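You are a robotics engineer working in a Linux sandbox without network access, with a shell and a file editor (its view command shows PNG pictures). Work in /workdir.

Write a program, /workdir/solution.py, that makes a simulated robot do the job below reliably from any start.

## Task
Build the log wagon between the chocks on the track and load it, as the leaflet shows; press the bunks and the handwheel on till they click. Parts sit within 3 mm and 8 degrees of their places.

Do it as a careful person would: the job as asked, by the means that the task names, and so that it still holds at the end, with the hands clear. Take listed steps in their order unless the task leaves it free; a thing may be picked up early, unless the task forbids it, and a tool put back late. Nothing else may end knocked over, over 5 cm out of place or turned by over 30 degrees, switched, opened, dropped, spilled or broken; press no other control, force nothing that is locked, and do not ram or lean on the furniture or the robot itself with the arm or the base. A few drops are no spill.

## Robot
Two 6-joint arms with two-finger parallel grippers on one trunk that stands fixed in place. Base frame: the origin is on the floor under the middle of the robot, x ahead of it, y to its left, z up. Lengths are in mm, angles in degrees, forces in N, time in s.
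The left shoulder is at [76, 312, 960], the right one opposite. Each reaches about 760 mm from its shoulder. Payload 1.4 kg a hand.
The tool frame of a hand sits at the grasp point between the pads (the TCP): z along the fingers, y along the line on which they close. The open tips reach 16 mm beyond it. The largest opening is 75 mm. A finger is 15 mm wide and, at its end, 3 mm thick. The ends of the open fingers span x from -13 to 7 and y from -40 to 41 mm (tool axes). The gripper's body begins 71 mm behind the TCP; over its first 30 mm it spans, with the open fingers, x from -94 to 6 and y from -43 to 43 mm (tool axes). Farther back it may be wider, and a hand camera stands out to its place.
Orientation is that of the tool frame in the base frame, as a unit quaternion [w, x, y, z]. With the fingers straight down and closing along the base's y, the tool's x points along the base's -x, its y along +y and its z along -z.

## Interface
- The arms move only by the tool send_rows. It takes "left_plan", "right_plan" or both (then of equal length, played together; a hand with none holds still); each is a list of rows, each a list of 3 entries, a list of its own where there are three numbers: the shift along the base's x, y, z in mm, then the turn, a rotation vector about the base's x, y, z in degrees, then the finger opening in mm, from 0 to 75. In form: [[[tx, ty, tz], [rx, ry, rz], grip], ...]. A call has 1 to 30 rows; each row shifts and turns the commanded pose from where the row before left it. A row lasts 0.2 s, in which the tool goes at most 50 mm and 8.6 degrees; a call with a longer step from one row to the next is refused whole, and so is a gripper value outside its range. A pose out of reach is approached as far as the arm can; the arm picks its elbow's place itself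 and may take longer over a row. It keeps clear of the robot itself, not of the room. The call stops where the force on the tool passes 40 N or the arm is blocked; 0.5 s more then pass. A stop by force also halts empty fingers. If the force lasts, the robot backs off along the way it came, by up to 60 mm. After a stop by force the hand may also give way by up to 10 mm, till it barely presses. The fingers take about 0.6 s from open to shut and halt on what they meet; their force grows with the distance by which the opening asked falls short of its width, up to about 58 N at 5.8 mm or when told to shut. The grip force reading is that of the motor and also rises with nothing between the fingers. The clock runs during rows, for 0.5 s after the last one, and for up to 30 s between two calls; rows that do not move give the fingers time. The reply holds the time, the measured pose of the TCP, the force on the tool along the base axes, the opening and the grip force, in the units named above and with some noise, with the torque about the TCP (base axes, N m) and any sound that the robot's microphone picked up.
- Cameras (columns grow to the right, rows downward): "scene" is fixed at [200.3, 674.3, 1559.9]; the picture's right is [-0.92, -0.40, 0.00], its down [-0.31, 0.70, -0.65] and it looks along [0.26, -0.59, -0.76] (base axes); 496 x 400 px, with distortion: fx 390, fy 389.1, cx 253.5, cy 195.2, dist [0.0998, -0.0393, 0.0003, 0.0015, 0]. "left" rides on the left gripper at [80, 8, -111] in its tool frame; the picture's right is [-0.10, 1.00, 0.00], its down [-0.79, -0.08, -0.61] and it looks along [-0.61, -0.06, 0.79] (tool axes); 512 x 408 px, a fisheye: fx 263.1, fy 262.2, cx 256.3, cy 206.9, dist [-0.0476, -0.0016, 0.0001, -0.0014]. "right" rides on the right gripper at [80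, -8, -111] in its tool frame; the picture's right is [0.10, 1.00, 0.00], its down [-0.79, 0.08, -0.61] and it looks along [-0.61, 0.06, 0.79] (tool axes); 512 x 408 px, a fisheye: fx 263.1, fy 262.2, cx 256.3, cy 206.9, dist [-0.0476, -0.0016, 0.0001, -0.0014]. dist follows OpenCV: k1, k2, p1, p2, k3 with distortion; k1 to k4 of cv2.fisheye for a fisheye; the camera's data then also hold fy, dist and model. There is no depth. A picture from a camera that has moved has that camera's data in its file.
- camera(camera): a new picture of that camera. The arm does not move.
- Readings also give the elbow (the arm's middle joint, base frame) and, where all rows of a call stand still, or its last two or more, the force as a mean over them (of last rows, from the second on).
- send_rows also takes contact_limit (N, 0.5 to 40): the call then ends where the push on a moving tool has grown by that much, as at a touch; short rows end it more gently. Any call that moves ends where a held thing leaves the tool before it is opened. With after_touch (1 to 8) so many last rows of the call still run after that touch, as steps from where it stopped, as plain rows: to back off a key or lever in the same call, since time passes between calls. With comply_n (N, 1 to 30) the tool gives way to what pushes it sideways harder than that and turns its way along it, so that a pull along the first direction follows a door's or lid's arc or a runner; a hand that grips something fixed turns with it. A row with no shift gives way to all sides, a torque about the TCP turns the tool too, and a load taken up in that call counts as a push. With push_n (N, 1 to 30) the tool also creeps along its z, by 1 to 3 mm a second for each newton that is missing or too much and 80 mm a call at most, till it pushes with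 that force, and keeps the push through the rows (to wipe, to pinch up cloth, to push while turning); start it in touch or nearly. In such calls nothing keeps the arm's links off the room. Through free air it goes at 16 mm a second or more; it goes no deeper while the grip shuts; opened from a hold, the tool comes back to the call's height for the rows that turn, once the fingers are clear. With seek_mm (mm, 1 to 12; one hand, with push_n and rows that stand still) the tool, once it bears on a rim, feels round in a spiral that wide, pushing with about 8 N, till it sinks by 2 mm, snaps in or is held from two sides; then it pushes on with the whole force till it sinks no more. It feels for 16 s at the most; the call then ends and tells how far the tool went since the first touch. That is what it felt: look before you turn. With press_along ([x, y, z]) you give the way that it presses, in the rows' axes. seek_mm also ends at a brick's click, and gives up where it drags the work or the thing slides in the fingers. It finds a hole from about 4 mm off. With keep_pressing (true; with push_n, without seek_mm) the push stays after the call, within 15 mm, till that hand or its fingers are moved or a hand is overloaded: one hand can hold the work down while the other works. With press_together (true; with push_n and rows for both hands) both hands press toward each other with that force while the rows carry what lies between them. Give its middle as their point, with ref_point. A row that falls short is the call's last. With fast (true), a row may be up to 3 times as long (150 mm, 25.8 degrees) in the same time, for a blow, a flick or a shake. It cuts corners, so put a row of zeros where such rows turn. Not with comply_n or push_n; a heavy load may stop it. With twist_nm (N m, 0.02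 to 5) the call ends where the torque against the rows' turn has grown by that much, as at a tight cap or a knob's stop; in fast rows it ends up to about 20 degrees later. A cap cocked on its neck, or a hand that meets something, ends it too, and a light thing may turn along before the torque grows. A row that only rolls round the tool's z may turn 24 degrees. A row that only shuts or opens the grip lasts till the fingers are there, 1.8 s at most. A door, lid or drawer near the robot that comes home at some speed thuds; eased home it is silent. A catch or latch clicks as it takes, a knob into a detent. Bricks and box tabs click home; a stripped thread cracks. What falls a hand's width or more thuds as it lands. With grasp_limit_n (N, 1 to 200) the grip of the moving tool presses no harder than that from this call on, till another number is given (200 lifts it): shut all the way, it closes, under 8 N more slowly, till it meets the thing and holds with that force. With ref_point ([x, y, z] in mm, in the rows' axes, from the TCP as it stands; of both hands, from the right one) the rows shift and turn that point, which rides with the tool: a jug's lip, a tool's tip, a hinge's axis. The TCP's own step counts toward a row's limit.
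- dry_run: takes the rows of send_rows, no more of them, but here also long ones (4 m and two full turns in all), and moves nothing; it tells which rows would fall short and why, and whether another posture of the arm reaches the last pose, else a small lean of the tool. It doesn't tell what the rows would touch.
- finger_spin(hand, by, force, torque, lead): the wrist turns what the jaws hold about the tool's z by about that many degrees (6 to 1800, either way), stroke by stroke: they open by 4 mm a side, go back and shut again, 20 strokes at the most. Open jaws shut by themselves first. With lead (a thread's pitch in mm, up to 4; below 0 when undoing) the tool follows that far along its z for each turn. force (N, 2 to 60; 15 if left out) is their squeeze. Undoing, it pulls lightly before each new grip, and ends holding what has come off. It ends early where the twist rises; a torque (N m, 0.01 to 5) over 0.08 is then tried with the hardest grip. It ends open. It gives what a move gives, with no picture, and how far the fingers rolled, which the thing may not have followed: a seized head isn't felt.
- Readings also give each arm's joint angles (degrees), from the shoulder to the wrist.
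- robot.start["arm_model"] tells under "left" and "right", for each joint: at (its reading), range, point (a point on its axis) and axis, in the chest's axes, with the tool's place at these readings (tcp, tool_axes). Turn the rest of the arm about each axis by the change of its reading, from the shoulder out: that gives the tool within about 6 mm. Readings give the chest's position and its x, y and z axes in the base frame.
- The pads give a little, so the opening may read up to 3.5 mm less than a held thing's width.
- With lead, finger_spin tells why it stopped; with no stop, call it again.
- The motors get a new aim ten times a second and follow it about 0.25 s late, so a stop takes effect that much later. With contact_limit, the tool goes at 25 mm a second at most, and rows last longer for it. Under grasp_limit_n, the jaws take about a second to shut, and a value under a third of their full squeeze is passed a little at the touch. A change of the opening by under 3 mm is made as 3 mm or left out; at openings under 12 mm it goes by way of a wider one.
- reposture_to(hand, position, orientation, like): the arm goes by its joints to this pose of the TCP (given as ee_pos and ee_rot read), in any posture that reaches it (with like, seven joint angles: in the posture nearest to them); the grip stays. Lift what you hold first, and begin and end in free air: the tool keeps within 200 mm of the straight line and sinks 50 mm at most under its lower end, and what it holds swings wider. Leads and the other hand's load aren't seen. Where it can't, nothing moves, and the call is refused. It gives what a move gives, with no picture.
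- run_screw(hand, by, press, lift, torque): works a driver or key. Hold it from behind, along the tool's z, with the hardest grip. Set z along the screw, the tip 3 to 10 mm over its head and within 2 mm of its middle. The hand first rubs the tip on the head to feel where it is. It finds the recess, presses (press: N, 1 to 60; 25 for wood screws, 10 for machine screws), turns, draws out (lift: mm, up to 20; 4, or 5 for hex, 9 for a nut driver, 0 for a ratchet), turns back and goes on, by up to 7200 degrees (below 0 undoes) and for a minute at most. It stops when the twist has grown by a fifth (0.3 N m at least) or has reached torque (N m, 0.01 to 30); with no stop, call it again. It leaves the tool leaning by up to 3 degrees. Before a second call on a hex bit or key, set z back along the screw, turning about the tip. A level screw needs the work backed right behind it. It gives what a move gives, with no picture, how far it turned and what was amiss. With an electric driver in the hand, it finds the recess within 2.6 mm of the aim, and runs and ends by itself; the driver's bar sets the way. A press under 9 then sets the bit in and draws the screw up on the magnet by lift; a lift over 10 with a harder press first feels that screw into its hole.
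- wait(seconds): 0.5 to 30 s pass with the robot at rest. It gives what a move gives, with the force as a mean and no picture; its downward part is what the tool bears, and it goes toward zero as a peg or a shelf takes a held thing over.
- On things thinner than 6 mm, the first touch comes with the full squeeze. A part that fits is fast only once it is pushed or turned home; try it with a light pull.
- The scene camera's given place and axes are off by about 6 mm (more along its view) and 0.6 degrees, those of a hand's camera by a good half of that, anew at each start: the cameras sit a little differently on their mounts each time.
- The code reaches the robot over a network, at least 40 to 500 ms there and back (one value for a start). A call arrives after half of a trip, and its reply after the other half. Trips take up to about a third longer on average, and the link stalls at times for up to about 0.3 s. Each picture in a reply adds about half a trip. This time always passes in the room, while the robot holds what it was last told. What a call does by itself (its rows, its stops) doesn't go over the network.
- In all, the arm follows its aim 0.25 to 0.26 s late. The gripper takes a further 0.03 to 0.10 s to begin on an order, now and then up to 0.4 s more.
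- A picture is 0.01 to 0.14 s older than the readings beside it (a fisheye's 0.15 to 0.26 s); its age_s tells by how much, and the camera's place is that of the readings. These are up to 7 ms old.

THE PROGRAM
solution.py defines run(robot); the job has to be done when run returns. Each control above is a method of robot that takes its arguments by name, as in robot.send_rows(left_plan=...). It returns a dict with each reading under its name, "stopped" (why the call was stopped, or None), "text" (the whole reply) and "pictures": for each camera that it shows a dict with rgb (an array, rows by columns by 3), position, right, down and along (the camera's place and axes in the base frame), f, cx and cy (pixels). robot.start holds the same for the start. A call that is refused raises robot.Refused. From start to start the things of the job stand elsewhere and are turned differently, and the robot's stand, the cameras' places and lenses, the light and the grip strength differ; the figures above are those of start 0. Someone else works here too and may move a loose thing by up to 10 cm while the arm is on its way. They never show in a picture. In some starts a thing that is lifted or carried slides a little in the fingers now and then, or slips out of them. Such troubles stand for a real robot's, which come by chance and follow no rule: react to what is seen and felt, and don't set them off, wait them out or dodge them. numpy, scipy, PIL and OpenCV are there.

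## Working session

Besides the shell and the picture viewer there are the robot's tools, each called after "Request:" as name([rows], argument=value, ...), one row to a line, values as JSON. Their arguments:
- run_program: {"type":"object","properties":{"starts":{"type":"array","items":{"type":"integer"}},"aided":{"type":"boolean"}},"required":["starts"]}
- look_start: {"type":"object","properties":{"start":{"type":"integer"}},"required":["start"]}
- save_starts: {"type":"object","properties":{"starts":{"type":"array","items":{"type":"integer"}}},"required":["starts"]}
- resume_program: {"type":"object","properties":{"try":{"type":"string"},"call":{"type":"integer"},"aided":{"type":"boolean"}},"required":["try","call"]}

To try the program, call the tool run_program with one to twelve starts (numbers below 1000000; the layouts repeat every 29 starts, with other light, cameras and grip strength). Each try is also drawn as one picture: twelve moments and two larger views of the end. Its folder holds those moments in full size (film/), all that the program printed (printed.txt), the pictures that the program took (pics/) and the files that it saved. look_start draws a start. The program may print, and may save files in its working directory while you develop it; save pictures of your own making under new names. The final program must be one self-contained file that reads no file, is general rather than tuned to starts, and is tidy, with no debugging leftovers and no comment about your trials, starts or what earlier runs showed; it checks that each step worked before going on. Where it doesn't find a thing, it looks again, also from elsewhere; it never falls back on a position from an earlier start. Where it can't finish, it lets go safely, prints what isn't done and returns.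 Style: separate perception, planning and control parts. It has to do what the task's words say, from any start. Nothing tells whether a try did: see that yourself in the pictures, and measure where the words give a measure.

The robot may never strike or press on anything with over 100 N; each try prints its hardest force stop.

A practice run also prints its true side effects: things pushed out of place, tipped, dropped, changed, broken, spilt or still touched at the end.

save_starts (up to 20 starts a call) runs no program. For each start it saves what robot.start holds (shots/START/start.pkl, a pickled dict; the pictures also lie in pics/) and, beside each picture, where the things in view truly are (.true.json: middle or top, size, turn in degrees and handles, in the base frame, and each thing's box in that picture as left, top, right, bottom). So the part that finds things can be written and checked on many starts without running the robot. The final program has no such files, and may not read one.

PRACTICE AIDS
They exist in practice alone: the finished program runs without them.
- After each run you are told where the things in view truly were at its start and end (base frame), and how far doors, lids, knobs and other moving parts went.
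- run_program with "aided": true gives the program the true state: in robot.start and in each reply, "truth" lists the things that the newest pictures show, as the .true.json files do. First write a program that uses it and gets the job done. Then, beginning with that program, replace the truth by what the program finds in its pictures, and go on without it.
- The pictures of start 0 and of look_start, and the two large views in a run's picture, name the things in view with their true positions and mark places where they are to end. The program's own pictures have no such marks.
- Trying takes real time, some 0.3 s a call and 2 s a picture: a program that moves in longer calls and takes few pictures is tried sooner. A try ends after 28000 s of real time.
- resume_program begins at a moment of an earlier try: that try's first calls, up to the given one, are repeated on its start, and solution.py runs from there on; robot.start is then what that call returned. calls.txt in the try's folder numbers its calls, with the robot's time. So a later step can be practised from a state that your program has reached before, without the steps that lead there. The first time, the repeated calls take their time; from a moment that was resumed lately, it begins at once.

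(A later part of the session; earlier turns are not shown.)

```bash
cd /workdir && ls dev | head -80 && wc -l solution.py && cat dev/mk.sh && sed -n 1,200p dev/dbg.py
```

```text
cam0.py
cols.py
data.py
dbg.py
ef.sh
evalfind.py
ex1.py
ex10.py
ex11.py
ex12.py
ex13.py
ex14.py
ex15.py
ex2.py
ex3.py
ex4.py
ex5.py
ex6.py
ex7.py
ex8.py
ex9.py
ex_base.py
fitarm.py
gt.py
ident.py
kin0.py
lg.sh
load.py
m_finger.py
m_frame.py
m_rest.py
meas.py
mk.sh
mont.py
off.py
ov.py
pics.py
pinch
poses007.pkl
reg.py
reg2.py
res.sh
resm.sh
servosim.py
show.py
sim.py
simall.sh
simsum.sh
sol_040.py
solution_071.py
src_bak1
src_bak10
src_bak2
src_bak3
src_bak4
src_bak5
src_bak6
src_bak7
src_bak8
src_bak9
sub.py
surv.py
topsim.py
unused.py
v7.py
3157 solution.py
#!/bin/bash
cd /workdir; python - "$@" <<'P'
import glob,sys
parts=[open(f).read().strip('\n') for f in sorted(glob.glob('src/*.py'))+sys.argv[1:]]
open('solution.py','w').write('\n\n\n'.join(parts)+'\n')
P
python -m py_compile solution.py && wc -l solution.py
# ---- development harness ----
import pickle, time, os, re, traceback
np.set_printoptions(precision=2, suppress=True, linewidth=200)
cv2.setNumThreads(1)
class DBG:
    n=0; f=None; truth={}; t0=time.process_time(); shot=0; robot=None
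def say(*a):
    if DBG.f is None: DBG.f=open('log.txt','w')
    print('[%d %.0fs]'%(DBG.n,time.process_time()-DBG.t0),*a,file=DBG.f,flush=True)
_call=Link.call
def call(self,name,**a):
    DBG.n+=1
    r=_call(self,name,**a)
    if r.get('truth'): DBG.last_truth=r['truth']
    for t in r.get('truth',[]): DBG.truth[(t['name'],tuple(t['centre']))]=t
    txt=r['text']; extra=[l for l in txt.split('\n') if not re.match(r'(time_s|left_|right_|chest|$)',l)]
    if name!='camera' and (r.get('stopped') or len(extra)>DBG.__dict__.get('quiet',1)): say('   >>',name,{k:v for k,v in a.items() if 'plan' not in k},r.get('stopped'),' / '.join(extra)[:400])
    return r
Link.call=call
def dd(a,b):
    d=difference(a,b); d[3:]=np.degrees(d[3:]); return d
def overlay(v,things,scene,centre,name,half=80,sc=3):
    u=np.round(v.project(centre)).astype(int); u=np.clip(u,half-20,[511-half+20,407-half+20])
    im=cv2.warpAffine(v.rgb[:,:,::-1],np.array([[-sc,0,sc*(u[0]+half)],[0,-sc,sc*(u[1]+half)]],float),(2*half*sc,2*half*sc),flags=cv2.INTER_CUBIC)
    im=(255*(im/255.)**0.7).astype(np.uint8)
    for t,col in zip(things,[(0,0,255),(255,255,0),(0,255,255),(255,0,255)]*3):
        for q in (u+half-visible_lines(t.kind.shape,t.pose,v,scene.screens(t))[1])*sc: cv2.circle(im,tuple(np.round(q*16).astype(int)),14,col,-1,cv2.LINE_AA,4)
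    cv2.putText(im,name,(5,18),0,0.55,(0,255,255),2); os.makedirs('o',exist_ok=True); cv2.imwrite('o/'+name+'.jpg',im,[1,88])
_look=Worker.look
def look(self,hands,spreads=None,expected=None):
    before={t:t.pose for t in spreads or {}}; own={t:t.own for t in before}; tools=[h.tool for h in hands]
    missing=_look(self,hands,spreads,expected); views=list(self.scene.views)[-len(hands):]
    for k,(h,v,t) in enumerate(zip(hands,views,tools)):
        name='%03d'%v.n
        say('  look',name,h.side,'share %.2f'%v.share,'innov',dd(h.tool,t),'doubt %.2f'%v.doubt(h.tool[:3,3]))
        if spreads: overlay(v,list(spreads),self.scene,list(spreads)[0].centre,name)
        if DBG.__dict__.get('keep',True):
            os.makedirs('w',exist_ok=True)
            pickle.dump(dict(truth=v.truth,before=[(t.kind.name,p) for t,p in before.items()],rgb=v.rgb,side=h.side,pose=v.pose,cov=v.covariance,share=v.share,mount=v.mount,opening=v.fingers.opening,screens=(v.screens.poses,v.screens.halves,v.screens.round),things=[(t.kind.name,t.pose,t is h.held) for t in self.scene.things]),open('w/'+name+'.pkl','wb'))
    for t in before:
        each=[edge_terms(t.kind.shape,t.pose,v,1.5,self.scene.screens(t)) for v in views]
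        say('     ',t.kind.name,'MISSING' if t in missing else '',' '.join('%.2f/%d'%(support(*e,np.zeros(6)),len(e[1])) for e in each),'own moved',dd(t.own,own[t]),'at',t.pose[:3,3])
    return missing
Worker.look=look
class _P(pickle.Pickler):
    def persistent_id(s,o):
        if isinstance(o,Kind): return ('kind',o.name)
        if isinstance(o,type) and globals().get(o.__name__) is o: return ('class',o.__name__)
        if o is DBG.robot: return ('robot','')
class _U(pickle.Unpickler):
    def persistent_load(s,p):
        if p[0]=='kind': return [k for k in globals().values() if isinstance(k,Kind) and k.name==p[1]][0]
        return globals()[p[1]] if p[0]=='class' else DBG.robot
def checkpoint(w,name):
    views=w.scene.views; w.scene.views=collections.deque(maxlen=views.maxlen); reading=w.link.reading; w.link.reading={k:v for k,v in reading.items() if k!='pictures'}
    with open('cp_%s.pkl'%name,'wb') as f: _P(f).dump((w,DBG.n,DBG.truth))
    w.scene.views=views; w.link.reading=reading; say('== checkpoint',name,'call',DBG.n)
def restore(robot,path):
    DBG.robot=robot; w,DBG.n,DBG.truth=_U(open(path,'rb')).load(); return w
def save_lens(robot):
    if 'left' in robot.start.get('pictures',{}): pickle.dump(robot.start['pictures'],open('lens.pkl','wb'))

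_restore=restore
def restore(robot,path):
    w=_restore(robot,path)
    for h in w.hands:
        h.strain=np.zeros(6)
        if not hasattr(h,'wander'): h.wander=np.zeros(6); h.last_joints=h.motors
    return w
_plan=Job.plan
def plan(self,place,parts):
    t0=time.process_time(); r=_plan(self,place,parts)
    if r is None: say('PLAN',place.name,'NONE','%.1fs'%(time.process_time()-t0)); return r
    part,tr=r; say('PLAN',place.name,part.centre,tr.arm.side,'cost %.1f'%tr.cost,'take',tr.take.tool[:3,2],'%.0f'%tr.take.opening,'put',tr.put.tool[:3,2],'%.0f'%tr.put.opening,'stage',tr.stage and tr.stage.settled[:3,3],'%.1fs'%(time.process_time()-t0)); return r
Job.plan=plan
def traced(cls,name,show):
    f=getattr(cls,name)
    def g(self,*a,**k):
        r=f(self,*a,**k); say('  ',name,*show(self,r,*a)); return r
    setattr(cls,name,g)
def _miss(f): m=f.place.miss(f.part); return m[0],'%.1f'%m[1]
traced(Fitting,'align',lambda s,r,*a:_miss(s)); traced(Fitting,'lower',lambda s,r,*a:(a[0],*_miss(s),s.hand.force))
traced(Fitting,'run',lambda s,r,*a:('RESULT',s.place.name,*_miss(s)))
traced(Hand,'feel_in',lambda s,r,*a:(s.side,s.force,s.tool[:3,3])); traced(Worker,'rake',lambda s,r,*a:('RAKED',a[1].centre,'r %.0f'%np.linalg.norm((a[1].centre-a[0].arm.base)[:2]))); traced(Worker,'let_go',lambda s,r,*a:(a[0].force,))
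traced(Hand,'bear',lambda s,r,*a:(s.side,'%.0f'%a[1],'clicks',s.link.clicks,'F',s.force,'tip',apply(s.tool,a[0]),'strain',s.strain.round(1))); traced(Worker,'take',lambda s,r,*a:('opening',a[0].opening))
Builder=Job
_refine=refine
def refine(kind,t,views,others):
    t0=time.process_time(); f=_refine(kind,t,views,others)
    if f.support>LOOKS[kind].least-0.15: say('     refine',kind.name,apply(f.pose,kind.centre),'s%.2f p%.2f'%(f.support,paint_score(kind,f.pose,views)),'up %.2f'%f.pose[2,2],len(views),'%.1fs'%(time.process_time()-t0))
    return f
_find=find
def find(kind,views,low,high,count,others,hints=(),margin=0.):
    r=_find(kind,views,low,high,count,others,hints,margin); say('FIND',kind.name,count,len(views),'views ->',[apply(t,kind.centre) for t in r[0]],len(r[1]))
    if getattr(DBG,'keepfind',True) and DBG.f is not None:
        os.makedirs('f',exist_ok=True); pickle.dump(dict(kind=kind.name,views=[getattr(v,'n',None) for v in views],low=low,high=high,count=count,others=(others.poses,others.halves,others.round),hints=hints,found=r[0]),open('f/%03d_%s.pkl'%(DBG.n,kind.name.replace(' ','')),'wb'))
    return r
_snap=Worker.snap
def snap(self,hand):
    v=_snap(self,hand); v.n=DBG.n; v.truth=DBG.__dict__.get('last_truth'); return v
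Worker.snap=snap

import builtins
def print(*a,**k):
    if 'file' in k: return builtins.print(*a,**k)
    say('PRINT',*a); DBG.troubles=DBG.__dict__.get('troubles',0)+1
    if str(a[0]).startswith(('Not done','The wagon','CRASH','calls')): builtins.print(*[str(x)[:60] for x in a])
_work_on=Job.work_on
def work_on(self,place):
    if DBG.n>2600 or DBG.__dict__.get('troubles',0)>22: raise RuntimeError('dev cap')
    checkpoint(self,'%04d'%DBG.n); return _work_on(self,place)
Job.work_on=work_on
_glide=Hand.glide
def glide(self,point,goal,*a):
    n=DBG.n; r=_glide(self,point,goal,*a); say('     glide',self.side,'left %.1f'%r,'off',(apply(self.tool,point)-goal)[:2],'F',self.force,DBG.n-n,'calls'); return r
Hand.glide=glide
for _n in ('search','put_away','withdraw','review','set_down'): traced(Job,_n,lambda s,r,*a:(r if not isinstance(r,np.ndarray) else r[:3,3],))
_run=run
def run(robot):
    DBG.robot=robot; save_lens(robot)
    try: _run(robot)
    except Exception: say(traceback.format_exc()); print('CRASH',traceback.format_exc()[-400:])
    print('calls',DBG.n,'cpu %.0f'%(time.process_time()-DBG.t0))
traced(Snapping,'run',lambda s,r,*a:('SNAPPED',s.place.name,*_miss(s)))
_restore2=restore
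def restore(robot,path):
    w=_restore2(robot,path)
    for p in w.places: p.snaps=p.kind in (BUNK,HANDWHEEL); p.tries=getattr(p,'tries',0)
    return w
_restore3=restore
def restore(robot,path):
    w=_restore3(robot,path)
    if not hasattr(w,'bound_for'): w.bound_for=w.rack=None
    w.link.hands=w.hands
    return w
_plan_stroke=plan_stroke
def plan_stroke(arm,part,held,*a):
    t0=time.process_time(); s=_plan_stroke(arm,part,held,*a)
    if s is None: say('PLAN stroke NONE')
    else: tool=s.first@inverse(held); say('PLAN stroke',part.kind.name,part.centre,'r %.0f'%np.linalg.norm((part.centre-arm.base)[:2]),'yaw %.0f'%yaw_of(part.pose),'shift',s.shift[:2],'up',s.first[:3,2],'q',arm.solve(tool).round(),'%.1fs'%(time.process_time()-t0))
    return s

_ps=plan_snapping
def plan_snapping(arm,other,*a):
    t0=time.process_time(); r=_ps(arm,other,*a)
    say('PLAN snapping',r and ('cost %.1f %.1f'%(r[0].cost,r[1].cost),r[0].tool[:3,2].round(2).tolist(),r[1].tool[:3,2].round(2).tolist(),apply(r[1].tool,r[1].tip).round().tolist()),'%.1fs'%(time.process_time()-t0)); return r
_restore4=restore
def restore(robot,path):
    w=_restore4(robot,path)
    for h in w.hands: h.mount_support=getattr(h,'mount_support',0.9)
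    return w

_restore5=restore
def restore(robot,path):
    w=_restore5(robot,path); w.link.popped=getattr(w.link,'popped',False); w.efforts=collections.Counter()
    for t in w.scene.things: t.lost=getattr(t,'lost',False)
    for p in w.places: p.end_play=getattr(p,'end_play',TOLERANCE)
    return w
_blockers=Job.blockers
def blockers(self,place):
    r=_blockers(self,place)
    if r: say('PLAN BLOCKERS',place.name,[(t.kind.name,t.centre) for t in r])
    return r
Job.blockers=blockers
traced(Job,'find_unsnapped',lambda s,r,*a:('UNSNAPPED',[(p.name,p.clicked,p.miss(p.part)[0].round(1).tolist()) for p in s.places if p.snaps and p.part]))
_restore6=restore
def restore(robot,path):
    w=_restore6(robot,path); w.reviewed=getattr(w,'reviewed',False)
    for p in w.places: p.tries=getattr(p,'tries',0)
    w.scene.mat=w.scene.mat[w.scene.mat[:,0]>NEAREST_X]
    return w
_restore7=restore
def restore(robot,path):
    w=_restore7(robot,path)
    for t in w.scene.things: t.inspected=getattr(t,'inspected',False)
    return w

_follow=Hand.follow
def follow(self,path,learn=True):
    held=np.abs(self.kinematics.clipped(np.array(path))-np.array(path)).max(0)
    if held.max()>0.3: say('   CLIP',self.side,held.round(1))
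    try: _follow(self,path,learn)
    finally:
        if np.linalg.norm(self.force)>8: say('   FORCE',self.side,'%.0f'%np.linalg.norm(self.force),self.force,'learn',learn,len(path),'held',self.held and self.held.kind.name,'lag %.1f'%gap(self.kinematics.forward(self.motors),self.kinematics.forward(path[-1]))[0])
Hand.follow=follow
_build=Job.build
def build(self):
    try: _build(self)
    except Trouble: raise
    except Exception: say(traceback.format_exc()); raise
Job.build=build
_plan_path=plan_path
def plan_path(*a,**k):
    t0=time.process_time(); r=_plan_path(*a,**k); dt=time.process_time()-t0
    if dt>1.5 or r is None or len(r)>2: say('   PATH',r and len(r),'%.1fs'%dt)
    return r
def push(w,length):
    frame=w.scene.of(FRAME)[0]; h=w.left; w.park(w.right); kept=frame.pose.copy()
    t=plan_touch(h.arm,apply(frame.pose,(10,-19,46)),w.scene.room+w.scene.solids())
    w.touch(h,t,frame); h.line(shifted(h.tool,-13*EZ),3,learn=False)
```

```bash
cd /workdir && dev/mk.sh dev/dbg.py && df -h /workdir | tail -1 && ls runs 2>/dev/null | tail -5; ls | head -30
```

```text
3360 solution.py
/dev/vda        252G   38G   44G  46% /
074_start197
074_start198
074_start210
074_start222
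075_start164
__pycache__
dev
pics
runs
shots
solution.py
src
start0
v
```

Request:
run_program(starts=[230,231,233,234,236,237,238,240,241,244,245,246])

```text
start 230: the program ran to its end; ended at 1739 s after 988 calls; force stops 0; side effects: none; picture: runs/076_start230/film.png
truly, at the start (base frame, mm): wheelset middle [310.0, -61.0, 768.0], turned -17.0 degrees; wheelset middle [346.0, -133.0, 768.0], turned -88.0 degrees; wagon frame middle [441.0, 445.0, 785.0], turned 1.0 degrees; knuckle coupler middle [475.0, 358.0, 756.0], turned -89.0 degrees; knuckle coupler middle [697.0, 388.0, 748.0], turned -93.0 degrees; stake middle [321.0, 354.0, 783.0], turned -89.0 degrees; stake middle [358.0, 355.0, 783.0], turned -89.0 degrees; stake middle [395.0, 356.0, 783.0], turned -89.0 degrees; stake middle [432.0, 357.0, 783.0], turned -89.0 degrees; log middle [542.0, -140.0, 765.0], turned -88.0 degrees; log middle [486.0, -142.0, 765.0], turned -88.0 degrees; log middle [430.0, -144.0, 765.0], turned -88.0 degrees; log bunk middle [348.0, -187.0, 757.0], turned -88.0 degrees; log bunk middle [349.0, -235.0, 757.0], turned -88.0 degrees; brake handwheel middle [598.0, 472.0, 748.0], turned -108.0 degrees; wheel and log board middle [428.0, -144.0, 748.0], turned -88.0 degrees
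truly, at the end (base frame, mm): wheelset middle [486.0, 202.0, 784.0], turned 90.0 degrees; wheelset middle [486.0, 98.0, 784.0], turned -90.0 degrees; wagon frame middle [486.0, 150.0, 810.0], turned -90.0 degrees; knuckle coupler middle [487.0, 24.0, 803.0], turned -90.0 degrees; stake middle [450.0, 202.0, 850.0], turned -94.0 degrees; stake middle [450.0, 98.0, 850.0], turned -82.0 degrees; stake middle [521.0, 98.0, 850.0], turned -150.0 degrees; stake middle [521.0, 202.0, 850.0], turned 171.0 degrees; log middle [469.0, 150.0, 845.0], turned -90.0 degrees; log middle [485.0, 151.0, 870.0], turned -90.0 degrees; log middle [501.0, 151.0, 845.0], turned -90.0 degrees; log bunk middle [486.0, 98.0, 823.0], turned -90.0 degrees; log bunk middle [486.0, 202.0, 823.0], turned -90.0 degrees; brake handwheel middle [460.0, 52.0, 845.0], turned 123.0 degrees; wagon frame board middle [442.0, 405.0, 752.0], turned -89.0 degrees; yellow duster middle [554.0, -362.0, 765.0], its own corners [[538.0, -399.0, 743.0], [430.0, -380.0, 747.0], [512.0, -366.0, 794.0], [672.0, -398.0, 744.0]], 27% lying open
The wagon is built and loaded.
calls 988 cpu 257

start 231: the program ran to its end; ended at 1748 s after 1038 calls; force stops 0; side effects: none; picture: runs/076_start231/film.png
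truly, at the start (base frame, mm): wheelset middle [273.0, -214.0, 768.0], turned 117.0 degrees; wheelset middle [312.0, -296.0, 768.0], turned -88.0 degrees; wagon frame middle [385.0, 296.0, 785.0], turned 3.0 degrees; knuckle coupler middle [422.0, 211.0, 756.0], turned -87.0 degrees; knuckle coupler middle [687.0, 250.0, 748.0], turned -25.0 degrees; stake middle [268.0, 202.0, 783.0], turned -87.0 degrees; stake middle [305.0, 204.0, 783.0], turned -87.0 degrees; stake middle [342.0, 206.0, 783.0], turned -87.0 degrees; stake middle [379.0, 208.0, 783.0], turned -87.0 degrees; log middle [508.0, -304.0, 765.0], turned -88.0 degrees; log middle [452.0, -306.0, 765.0], turned -88.0 degrees; log middle [396.0, -307.0, 765.0], turned -88.0 degrees; log bunk middle [314.0, -350.0, 757.0], turned -88.0 degrees; log bunk middle [225.0, -327.0, 751.0], turned 13.0 degrees; brake handwheel middle [528.0, 198.0, 756.0], turned -88.0 degrees; wheel and log board middle [394.0, -307.0, 748.0], turned -88.0 degrees
truly, at the end (base frame, mm): wheelset middle [437.0, -53.0, 784.0], turned 90.0 degrees; wheelset middle [436.0, 52.0, 784.0], turned -90.0 degrees; wagon frame middle [437.0, -1.0, 810.0], turned -89.0 degrees; knuckle coupler middle [435.0, 125.0, 803.0], turned 91.0 degrees; knuckle coupler middle [438.0, -126.0, 803.0], turned -89.0 degrees; stake middle [400.0, 51.0, 850.0], turned -49.0 degrees; stake middle [475.0, -52.0, 850.0], turned -44.0 degrees; stake middle [472.0, 52.0, 850.0], turned 74.0 degrees; stake middle [402.0, -53.0, 850.0], turned -102.0 degrees; log middle [437.0, 0.0, 870.0], turned -88.0 degrees; log middle [421.0, 0.0, 845.0], turned -88.0 degrees; log middle [453.0, 0.0, 845.0], turned 92.0 degrees; log bunk middle [436.0, 51.0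, 823.0], turned -89.0 degrees; log bunk middle [438.0, -53.0, 823.0], turned 90.0 degrees; brake handwheel middle [412.0, -99.0, 845.0], turned -102.0 degrees; wheel and log board middle [395.0, -307.0, 748.0], turned -88.0 degrees
The wagon is built and loaded.
calls 1038 cpu 255

start 233: the program ran to its end; ended at 1515 s after 881 calls; force stops 0; side effects: none; picture: runs/076_start233/film.png
truly, at the start (base frame, mm): wheelset middle [320.0, -99.0, 760.0], turned -94.0 degrees; wheelset middle [311.0, -201.0, 768.0], turned -7.0 degrees; wagon frame middle [425.0, 349.0, 785.0], turned 5.0 degrees; knuckle coupler middle [465.0, 265.0, 756.0], turned -85.0 degrees; knuckle coupler middle [636.0, 279.0, 748.0], turned 166.0 degrees; stake middle [312.0, 250.0, 783.0], turned -85.0 degrees; stake middle [349.0, 254.0, 783.0], turned -85.0 degrees; stake middle [385.0, 257.0, 783.0], turned -85.0 degrees; stake middle [422.0, 260.0, 783.0], turned -85.0 degrees; log middle [559.0, -225.0, 765.0], turned -90.0 degrees; log middle [503.0, -225.0, 765.0], turned -90.0 degrees; log middle [447.0, -225.0, 765.0], turned -90.0 degrees; log bunk middle [387.0, -347.0, 752.0], turned 88.0 degrees; log bunk middle [438.0, -119.0, 757.0], turned -99.0 degrees; brake handwheel middle [601.0, 327.0, 748.0], turned -93.0 degrees; wheel and log board middle [445.0, -225.0, 748.0], turned -90.0 degrees
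truly, at the end (base frame, mm): wheelset middle [485.0, -2.0, 784.0], turned -90.0 degrees; wagon frame middle [486.0, 50.0, 810.0], turned -90.0 degrees; knuckle coupler middle [486.0, -76.0, 803.0], turned -90.0 degrees; stake middle [521.0, 103.0, 850.0], turned -79.0 degrees; stake middle [451.0, -2.0, 850.0], turned 138.0 degrees; stake middle [451.0, 102.0, 850.0], turned -68.0 degrees; stake middle [521.0, -2.0, 850.0], turned -153.0 degrees; log middle [487.0, 50.0, 870.0], turned -90.0 degrees; log middle [472.0, 50.0, 845.0], turned 90.0 degrees; log middle [502.0, 50.0, 845.0], turned -90.0 degrees; log bunk middle [486.0, -2.0, 823.0], turned 90.0 degrees; log bunk middle [486.0, 102.0, 823.0], turned -90.0 degrees; brake handwheel middle [460.0, -48.0, 845.0], turned -80.0 degrees; wagon frame board middle [429.0, 309.0, 752.0], turned -85.0 degrees; yellow duster middle [554.0, -463.0, 765.0], its own corners [[538.0, -499.0, 743.0], [430.0, -480.0, 747.0], [512.0, -467.0, 794.0], [672.0, -499.0, 744.0]], 27% lying open; wheel and log board middle [445.0, -225.0, 748.0], turned -90.0 degrees
The wagon is built and loaded.
calls 881 cpu 243

start 234: the program ran to its end; ended at 1576 s after 927 calls; force stops 0; side effects: none; picture: runs/076_start234/film.png
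truly, at the start (base frame, mm): wheelset middle [270.0, 10.0, 764.0], turned 43.0 degrees; wheelset middle [299.0, -103.0, 768.0], turned -91.0 degrees; wagon frame middle [373.0, 457.0, 785.0], turned -2.0 degrees; knuckle coupler middle [402.0, 369.0, 756.0], turned -92.0 degrees; knuckle coupler middle [489.0, 348.0, 756.0], turned 30.0 degrees; stake middle [248.0, 374.0, 783.0], turned -92.0 degrees; stake middle [285.0, 372.0, 783.0], turned -92.0 degrees; stake middle [322.0, 371.0, 783.0], turned -92.0 degrees; stake middle [359.0, 370.0, 783.0], turned -92.0 degrees; log middle [495.0, -119.0, 765.0], turned -91.0 degrees; log middle [439.0, -119.0, 765.0], turned -91.0 degrees; log middle [383.0, -118.0, 765.0], turned -91.0 degrees; log bunk middle [299.0, -157.0, 757.0], turned -91.0 degrees; log bunk middle [278.0, -216.0, 757.0], turned -97.0 degrees; brake handwheel middle [687.0, 370.0, 748.0], turned 74.0 degrees; wagon frame board middle [372.0, 417.0, 752.0], turned -92.0 degrees
truly, at the end (base frame, mm): wheelset middle [435.0, 202.0, 784.0], turned 91.0 degrees; wheelset middle [436.0, 98.0, 784.0], turned -89.0 degrees; wagon frame middle [436.0, 150.0, 810.0], turned -90.0 degrees; knuckle coupler middle [437.0, 24.0, 803.0], turned -89.0 degrees; stake middle [399.0, 202.0, 850.0], turned 169.0 degrees; stake middle [472.0, 202.0, 850.0], turned -107.0 degrees; stake middle [473.0, 98.0, 850.0], turned 60.0 degrees; stake middle [401.0, 98.0, 850.0], turned -142.0 degrees; log middle [436.0, 150.0, 869.0], turned -89.0 degrees; log middle [419.0, 150.0, 845.0], turned -89.0 degrees; log middle [453.0, 150.0, 845.0], turned -90.0 degrees; log bunk middle [436.0, 98.0, 823.0], turned -90.0 degrees; log bunk middle [436.0, 202.0, 823.0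], turned -90.0 degrees; brake handwheel middle [411.0, 52.0, 845.0], turned -40.0 degrees; wagon frame board middle [372.0, 417.0, 752.0], turned -92.0 degrees; yellow duster middle [504.0, -362.0, 765.0], its own corners [[488.0, -399.0, 743.0], [380.0, -380.0, 747.0], [462.0, -366.0, 794.0], [622.0, -398.0, 744.0]], 27% lying open
The wagon is built and loaded.
calls 927 cpu 206

start 236: the program ran to its end; ended at 1641 s after 1047 calls; force stops 0; side effects: none; picture: runs/076_start236/film.png
truly, at the start (base frame, mm): wheelset middle [292.0, -56.0, 764.0], turned 33.0 degrees; wheelset middle [310.0, -161.0, 768.0], turned -88.0 degrees; wagon frame middle [401.0, 401.0, 785.0], turned -5.0 degrees; knuckle coupler middle [426.0, 312.0, 756.0], turned -95.0 degrees; knuckle coupler middle [490.0, 285.0, 756.0], turned -42.0 degrees; stake middle [272.0, 324.0, 783.0], turned -95.0 degrees; stake middle [309.0, 321.0, 783.0], turned -95.0 degrees; stake middle [346.0, 318.0, 783.0], turned -95.0 degrees; stake middle [383.0, 315.0, 783.0], turned -95.0 degrees; log middle [506.0, -169.0, 765.0], turned -88.0 degrees; log middle [450.0, -170.0, 765.0], turned -88.0 degrees; log middle [394.0, -172.0, 765.0], turned -88.0 degrees; log bunk middle [272.0, -230.0, 757.0], turned 98.0 degrees; log bunk middle [313.0, -293.0, 755.0], turned 78.0 degrees; brake handwheel middle [627.0, 332.0, 748.0], turned -155.0 degrees; wagon frame board middle [398.0, 362.0, 752.0], turned -95.0 degrees
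truly, at the end (base frame, mm): wheelset middle [436.0, 152.0, 784.0], turned 90.0 degrees; wheelset middle [436.0, 48.0, 784.0], turned -90.0 degrees; wagon frame middle [435.0, 100.0, 810.0], turned -90.0 degrees; knuckle coupler middle [435.0, -26.0, 803.0], turned -90.0 degrees; knuckle coupler middle [436.0, 225.0, 803.0], turned 90.0 degrees; stake middle [471.0, 47.0, 850.0], turned 58.0 degrees; stake middle [399.0, 152.0, 850.0], turned -48.0 degrees; stake middle [472.0, 151.0, 850.0], turned 117.0 degrees; stake middle [399.0, 48.0, 850.0], turned 46.0 degrees; log middle [452.0, 99.0, 845.0], turned -91.0 degrees; log middle [435.0, 100.0, 869.0], turned -90.0 degrees; log middle [418.0, 99.0, 845.0], turned -90.0 degrees; log bunk middle [436.0, 152.0, 823.0], turned 90.0 degrees; log bunk middle [435.0, 48.0, 823.0], turned 89.0 degrees; brake handwheel middle [409.0, 2.0, 845.0], turned 73.0 degrees; wagon frame board middle [399.0, 362.0, 752.0], turned -95.0 degrees
The wagon is built and loaded.
calls 1047 cpu 273

start 237: the program ran to its end; ended at 1919 s after 1008 calls; force stops 0; side effects: none; picture: runs/076_start237/film.png
truly, at the start (base frame, mm): wheelset middle [371.0, -70.0, 764.0], turned -36.0 degrees; wheelset middle [385.0, -161.0, 768.0], turned 73.0 degrees; wagon frame middle [522.0, 409.0, 785.0], turned 8.0 degrees; knuckle coupler middle [437.0, 285.0, 756.0], turned -1.0 degrees; knuckle coupler middle [571.0, 340.0, 756.0], turned -81.0 degrees; stake middle [374.0, 308.0, 783.0], turned -81.0 degrees; stake middle [410.0, 314.0, 783.0], turned -81.0 degrees; stake middle [447.0, 319.0, 783.0], turned -81.0 degrees; stake middle [483.0, 325.0, 783.0], turned -81.0 degrees; log middle [610.0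, -190.0, 765.0], turned -93.0 degrees; log middle [554.0, -187.0, 765.0], turned -93.0 degrees; log middle [499.0, -185.0, 765.0], turned -93.0 degrees; log bunk middle [413.0, -221.0, 757.0], turned -93.0 degrees; log bunk middle [411.0, -269.0, 757.0], turned -93.0 degrees; brake handwheel middle [635.0, 358.0, 756.0], turned -152.0 degrees; wheel and log board middle [497.0, -185.0, 748.0], turned -93.0 degrees
truly, at the end (base frame, mm): wheelset middle [536.0, 152.0, 784.0], turned 90.0 degrees; wheelset middle [536.0, 48.0, 784.0], turned 90.0 degrees; wagon frame middle [536.0, 100.0, 810.0], turned -90.0 degrees; knuckle coupler middle [537.0, -25.0, 803.0], turned -90.0 degrees; knuckle coupler middle [536.0, 226.0, 803.0], turned 90.0 degrees; stake middle [502.0, 48.0, 850.0], turned -136.0 degrees; stake middle [573.0, 152.0, 850.0], turned -68.0 degrees; stake middle [501.0, 153.0, 850.0], turned 141.0 degrees; stake middle [573.0, 48.0, 850.0], turned -108.0 degrees; log middle [537.0, 101.0, 869.0], turned -90.0 degrees; log middle [554.0, 100.0, 845.0], turned -90.0 degrees; log middle [520.0, 100.0, 845.0], turned -90.0 degrees; log bunk middle [537.0, 48.0, 823.0], turned -90.0 degrees; log bunk middle [536.0, 152.0, 823.0], turned -90.0 degrees; brake handwheel middle [511.0, 2.0, 845.0], turned -154.0 degrees; wagon frame board middle [487.0, 375.0, 752.0], turned -81.0 degrees
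The wagon is built and loaded.
calls 1008 cpu 255

start 238: the program ran to its end; ended at 1698 s after 956 calls; force stops 0; side effects: none; picture: runs/076_start238/film.png
truly, at the start (base frame, mm): wheelset middle [413.0, -25.0, 764.0], turned 157.0 degrees; wheelset middle [413.0, -111.0, 768.0], turned -90.0 degrees; wagon frame middle [495.0, 455.0, 785.0], turned 0.0 degrees; knuckle coupler middle [527.0, 368.0, 756.0], turned -90.0 degrees; knuckle coupler middle [573.0, 368.0, 756.0], turned -90.0 degrees; stake middle [373.0, 367.0, 783.0], turned -90.0 degrees; stake middle [410.0, 367.0, 783.0], turned -90.0 degrees; stake middle [447.0, 367.0, 783.0], turned -90.0 degrees; stake middle [484.0, 367.0, 783.0], turned -90.0 degrees; log middle [609.0, -125.0, 765.0], turned -90.0 degrees; log middle [553.0, -125.0, 765.0], turned -90.0 degrees; log middle [497.0, -125.0, 765.0], turned -90.0 degrees; log bunk middle [358.0, -169.0, 757.0], turned -104.0 degrees; log bunk middle [411.0, -232.0, 757.0], turned 79.0 degrees; brake handwheel middle [652.0, 425.0, 748.0], turned -63.0 degrees; wagon frame board middle [495.0, 415.0, 752.0], turned -90.0 degrees
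truly, at the end (base frame, mm): wheelset middle [535.0, 202.0, 784.0], turned -90.0 degrees; wheelset middle [536.0, 98.0, 784.0], turned -90.0 degrees; wagon frame middle [536.0, 150.0, 810.0], turned -90.0 degrees; knuckle coupler middle [536.0, 275.0, 803.0], turned 90.0 degrees; knuckle coupler middle [536.0, 24.0, 803.0], turned -90.0 degrees; stake middle [571.0, 97.0, 850.0], turned -109.0 degrees; stake middle [571.0, 201.0, 850.0], turned -110.0 degrees; stake middle [501.0, 98.0, 850.0], turned 177.0 degrees; stake middle [501.0, 202.0, 850.0], turned -162.0 degrees; log middle [535.0, 149.0, 870.0], turned 90.0 degrees; log middle [520.0, 149.0, 845.0], turned -90.0 degrees; log middle [551.0, 151.0, 845.0], turned -90.0 degrees; log bunk middle [536.0, 98.0, 823.0], turned -91.0 degrees; log bunk middle [536.0, 202.0, 823.0], turned -91.0 degrees; brake handwheel middle [510.0, 52.0, 845.0], turned -157.0 degrees; wagon frame board middle [496.0, 415.0, 752.0], turned -90.0 degrees
The wagon is built and loaded.
calls 956 cpu 231

start 240: the program ran to its end; ended at 1984 s after 1148 calls; force stops 0; side effects: none; picture: runs/076_start240/film.png
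truly, at the start (base frame, mm): wheelset middle [384.0, -173.0, 768.0], turned -34.0 degrees; wheelset middle [411.0, -254.0, 768.0], turned -93.0 degrees; wagon frame middle [478.0, 315.0, 785.0], turned 0.0 degrees; knuckle coupler middle [510.0, 227.0, 756.0], turned -90.0 degrees; knuckle coupler middle [763.0, 221.0, 748.0], turned -70.0 degrees; stake middle [356.0, 227.0, 783.0], turned -90.0 degrees; stake middle [393.0, 227.0, 783.0], turned -90.0 degrees; stake middle [430.0, 227.0, 783.0], turned -90.0 degrees; stake middle [467.0, 227.0, 783.0], turned -90.0 degrees; log middle [606.0, -278.0, 765.0], turned -93.0 degrees; log middle [550.0, -275.0, 765.0], turned -93.0 degrees; log middle [494.0, -272.0, 765.0], turned -93.0 degrees; log bunk middle [408.0, -308.0, 757.0], turned -93.0 degrees; log bunk middle [368.0, -389.0, 751.0], turned -97.0 degrees; brake handwheel middle [694.0, 248.0, 748.0], turned 66.0 degrees; wagon frame board middle [478.0, 275.0, 752.0], turned -90.0 degrees
truly, at the end (base frame, mm): wheelset middle [536.0, 52.0, 784.0], turned 90.0 degrees; wheelset middle [536.0, -52.0, 784.0], turned -90.0 degrees; wagon frame middle [536.0, 0.0, 810.0], turned -90.0 degrees; knuckle coupler middle [536.0, 126.0, 803.0], turned 90.0 degrees; knuckle coupler middle [535.0, -126.0, 803.0], turned -90.0 degrees; stake middle [501.0, 52.0, 850.0], turned -72.0 degrees; stake middle [571.0, 52.0, 850.0], turned -73.0 degrees; stake middle [571.0, -52.0, 850.0], turned -94.0 degrees; stake middle [501.0, -52.0, 850.0], turned -73.0 degrees; log middle [536.0, 0.0, 871.0], turned -90.0 degrees; log middle [521.0, 0.0, 845.0], turned 90.0 degrees; log middle [551.0, -1.0, 845.0], turned 90.0 degrees; log bunk middle [536.0, 52.0, 823.0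], turned -90.0 degrees; log bunk middle [536.0, -52.0, 823.0], turned -90.0 degrees; brake handwheel middle [510.0, -98.0, 845.0], turned -3.0 degrees; wagon frame board middle [479.0, 275.0, 752.0], turned -90.0 degrees
The wagon is built and loaded.
calls 1148 cpu 254

start 241: the program ran to its end; ended at 1675 s after 918 calls; force stops 0; side effects: none; picture: runs/076_start241/film.png
truly, at the start (base frame, mm): wheelset middle [358.0, -148.0, 768.0], turned 90.0 degrees; wheelset middle [298.0, -240.0, 764.0], turned 66.0 degrees; wagon frame middle [429.0, 346.0, 785.0], turned 3.0 degrees; knuckle coupler middle [465.0, 260.0, 756.0], turned -87.0 degrees; knuckle coupler middle [714.0, 256.0, 748.0], turned 77.0 degrees; stake middle [311.0, 253.0, 783.0], turned -87.0 degrees; stake middle [348.0, 254.0, 783.0], turned -87.0 degrees; stake middle [385.0, 256.0, 783.0], turned -87.0 degrees; stake middle [422.0, 258.0, 783.0], turned -87.0 degrees; log middle [558.0, -257.0, 765.0], turned -92.0 degrees; log middle [502.0, -255.0, 765.0], turned -92.0 degrees; log middle [446.0, -254.0, 765.0], turned -92.0 degrees; log bunk middle [361.0, -291.0, 757.0], turned -92.0 degrees; log bunk middle [359.0, -339.0, 757.0], turned -92.0 degrees; brake handwheel middle [531.0, 236.0, 756.0], turned 178.0 degrees; wagon frame board middle [430.0, 306.0, 752.0], turned -87.0 degrees
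truly, at the end (base frame, mm): wheelset middle [486.0, -2.0, 784.0], turned 90.0 degrees; wagon frame middle [487.0, 49.0, 810.0], turned -90.0 degrees; knuckle coupler middle [487.0, 175.0, 803.0], turned 90.0 degrees; knuckle coupler middle [486.0, -77.0, 803.0], turned -90.0 degrees; stake middle [522.0, 101.0, 850.0], turned -28.0 degrees; stake middle [450.0, -2.0, 850.0], turned 158.0 degrees; stake middle [450.0, 101.0, 850.0], turned -129.0 degrees; stake middle [522.0, -3.0, 850.0], turned -165.0 degrees; log middle [486.0, 49.0, 869.0], turned -90.0 degrees; log middle [503.0, 49.0, 845.0], turned -90.0 degrees; log middle [469.0, 49.0, 845.0], turned 90.0 degrees; log bunk middle [487.0, -3.0, 823.0], turned -90.0 degrees; log bunk middle [487.0, 101.0, 823.0], turned -90.0 degrees; brake handwheel middle [461.0, -49.0, 845.0], turned 147.0 degrees; wagon frame board middle [431.0, 306.0, 752.0], turned -87.0 degrees; yellow duster middle [554.0, -463.0, 765.0], its own corners [[538.0, -499.0, 743.0], [430.0, -480.0, 747.0], [512.0, -467.0, 794.0], [672.0, -499.0, 744.0]], 27% lying open
The wagon is built and loaded.
calls 918 cpu 226

start 244: the program ran to its end; ended at 1636 s after 1018 calls; force stops 0; side effects: none; picture: runs/076_start244/film.png
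truly, at the start (base frame, mm): wheelset middle [300.0, -108.0, 764.0], turned 79.0 degrees; wheelset middle [350.0, -179.0, 768.0], turned -93.0 degrees; wagon frame middle [445.0, 405.0, 785.0], turned 0.0 degrees; knuckle coupler middle [477.0, 318.0, 756.0], turned -90.0 degrees; knuckle coupler middle [709.0, 284.0, 748.0], turned 65.0 degrees; stake middle [323.0, 317.0, 783.0], turned -90.0 degrees; stake middle [360.0, 317.0, 783.0], turned -90.0 degrees; stake middle [397.0, 317.0, 783.0], turned -90.0 degrees; stake middle [434.0, 317.0, 783.0], turned -90.0 degrees; log middle [545.0, -205.0, 765.0], turned -93.0 degrees; log middle [489.0, -201.0, 765.0], turned -93.0 degrees; log middle [433.0, -198.0, 765.0], turned -93.0 degrees; log bunk middle [347.0, -233.0, 757.0], turned -93.0 degrees; log bunk middle [344.0, -281.0, 757.0], turned -93.0 degrees; brake handwheel middle [654.0, 329.0, 748.0], turned 120.0 degrees; wheel and log board middle [431.0, -198.0, 748.0], turned -93.0 degrees
truly, at the end (base frame, mm): wheelset middle [486.0, 48.0, 784.0], turned 91.0 degrees; wheelset middle [485.0, 152.0, 784.0], turned -89.0 degrees; wagon frame middle [486.0, 100.0, 810.0], turned -89.0 degrees; knuckle coupler middle [487.0, -26.0, 803.0], turned -90.0 degrees; stake middle [521.0, 48.0, 850.0], turned -112.0 degrees; stake middle [450.0, 151.0, 850.0], turned 119.0 degrees; stake middle [520.0, 153.0, 850.0], turned -130.0 degrees; stake middle [451.0, 47.0, 850.0], turned 11.0 degrees; log middle [485.0, 101.0, 870.0], turned -89.0 degrees; log middle [501.0, 100.0, 845.0], turned -90.0 degrees; log middle [470.0, 99.0, 845.0], turned -89.0 degrees; log bunk middle [487.0, 48.0, 823.0], turned -89.0 degrees; log bunk middle [485.0, 152.0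, 823.0], turned -89.0 degrees; brake handwheel middle [461.0, 1.0, 845.0], turned 152.0 degrees; wagon frame board middle [446.0, 365.0, 752.0], turned -90.0 degrees; yellow duster middle [554.0, -413.0, 765.0], its own corners [[538.0, -449.0, 743.0], [430.0, -430.0, 747.0], [512.0, -417.0, 794.0], [672.0, -449.0, 744.0]], 27% lying open
The wagon is built and loaded.
calls 1018 cpu 246

start 245: the program ran to its end; ended at 1690 s after 1113 calls; force stops 0; side effects: none; picture: runs/076_start245/film.png
truly, at the start (base frame, mm): wheelset middle [392.0, -69.0, 764.0], turned 51.0 degrees; wheelset middle [411.0, -172.0, 768.0], turned -90.0 degrees; wagon frame middle [500.0, 412.0, 785.0], turned -4.0 degrees; knuckle coupler middle [449.0, 292.0, 756.0], turned 177.0 degrees; knuckle coupler middle [582.0, 283.0, 756.0], turned -40.0 degrees; stake middle [372.0, 333.0, 783.0], turned -94.0 degrees; stake middle [409.0, 330.0, 783.0], turned -94.0 degrees; stake middle [445.0, 328.0, 783.0], turned -94.0 degrees; stake middle [482.0, 325.0, 783.0], turned -94.0 degrees; log middle [607.0, -187.0, 765.0], turned -90.0 degrees; log middle [551.0, -186.0, 765.0], turned -90.0 degrees; log middle [495.0, -186.0, 765.0], turned -90.0 degrees; log bunk middle [411.0, -226.0, 757.0], turned -90.0 degrees; log bunk middle [371.0, -300.0, 756.0], turned -164.0 degrees; brake handwheel middle [647.0, 331.0, 750.0], turned 100.0 degrees; chocked track middle [535.0, 100.0, 758.0], turned -90.0 degrees
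truly, at the end (base frame, mm): wheelset middle [536.0, 48.0, 784.0], turned -90.0 degrees; wagon frame middle [536.0, 100.0, 810.0], turned -90.0 degrees; knuckle coupler middle [536.0, -26.0, 803.0], turned -90.0 degrees; stake middle [501.0, 48.0, 850.0], turned -43.0 degrees; stake middle [571.0, 48.0, 850.0], turned -131.0 degrees; stake middle [570.0, 152.0, 850.0], turned -158.0 degrees; stake middle [501.0, 152.0, 850.0], turned -105.0 degrees; log middle [536.0, 100.0, 870.0], turned -90.0 degrees; log middle [551.0, 99.0, 845.0], turned -90.0 degrees; log middle [522.0, 100.0, 845.0], turned -90.0 degrees; log bunk middle [536.0, 48.0, 823.0], turned -89.0 degrees; log bunk middle [536.0, 152.0, 823.0], turned -90.0 degrees; brake handwheel middle [510.0, 2.0, 845.0], turned -114.0 degrees; wagon frame board middle [497.0, 372.0, 752.0], turned -94.0 degrees; yellow duster middle [604.0, -413.0, 765.0], its own corners [[588.0, -449.0, 743.0], [480.0, -430.0, 747.0], [562.0, -417.0, 794.0], [722.0, -449.0, 744.0]], 27% lying open; wheel and log board middle [493.0, -186.0, 748.0], turned -90.0 degrees
The wagon is built and loaded.
calls 1113 cpu 245

start 246: the program ran to its end; ended at 2009 s after 1176 calls; force stops 0; side effects: none; picture: runs/076_start246/film.png
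truly, at the start (base frame, mm): wheelset middle [394.0, 2.0, 764.0], turned 47.0 degrees; wheelset middle [386.0, -96.0, 768.0], turned -127.0 degrees; wagon frame middle [495.0, 455.0, 785.0], turned 0.0 degrees; knuckle coupler middle [502.0, 335.0, 756.0], turned 177.0 degrees; knuckle coupler middle [763.0, 411.0, 748.0], turned -2.0 degrees; stake middle [373.0, 367.0, 783.0], turned -90.0 degrees; stake middle [410.0, 367.0, 783.0], turned -90.0 degrees; stake middle [447.0, 367.0, 783.0], turned -90.0 degrees; stake middle [484.0, 367.0, 783.0], turned -90.0 degrees; log middle [603.0, -119.0, 765.0], turned -88.0 degrees; log middle [547.0, -120.0, 765.0], turned -88.0 degrees; log middle [492.0, -122.0, 765.0], turned -88.0 degrees; log bunk middle [409.0, -164.0, 757.0], turned -88.0 degrees; log bunk middle [389.0, -245.0, 755.0], turned -177.0 degrees; brake handwheel middle [598.0, 388.0, 756.0], turned 75.0 degrees; wagon frame board middle [495.0, 415.0, 752.0], turned -90.0 degrees
truly, at the end (base frame, mm): wheelset middle [535.0, 203.0, 784.0], turned 90.0 degrees; wheelset middle [536.0, 98.0, 784.0], turned -90.0 degrees; wagon frame middle [536.0, 151.0, 810.0], turned -90.0 degrees; knuckle coupler middle [536.0, 277.0, 803.0], turned 90.0 degrees; knuckle coupler middle [537.0, 25.0, 803.0], turned -90.0 degrees; stake middle [501.0, 99.0, 850.0], turned -159.0 degrees; stake middle [572.0, 99.0, 850.0], turned 152.0 degrees; stake middle [501.0, 203.0, 850.0], turned 112.0 degrees; stake middle [571.0, 203.0, 850.0], turned -19.0 degrees; log middle [536.0, 152.0, 871.0], turned 90.0 degrees; log middle [521.0, 151.0, 845.0], turned -90.0 degrees; log middle [551.0, 152.0, 845.0], turned -90.0 degrees; log bunk middle [536.0, 99.0,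 823.0], turned -90.0 degrees; log bunk middle [536.0, 203.0, 823.0], turned -90.0 degrees; brake handwheel middle [511.0, 53.0, 845.0], turned 51.0 degrees; wagon frame board middle [496.0, 415.0, 752.0], turned -90.0 degrees
The wagon is built and loaded.
calls 1176 cpu 264
```

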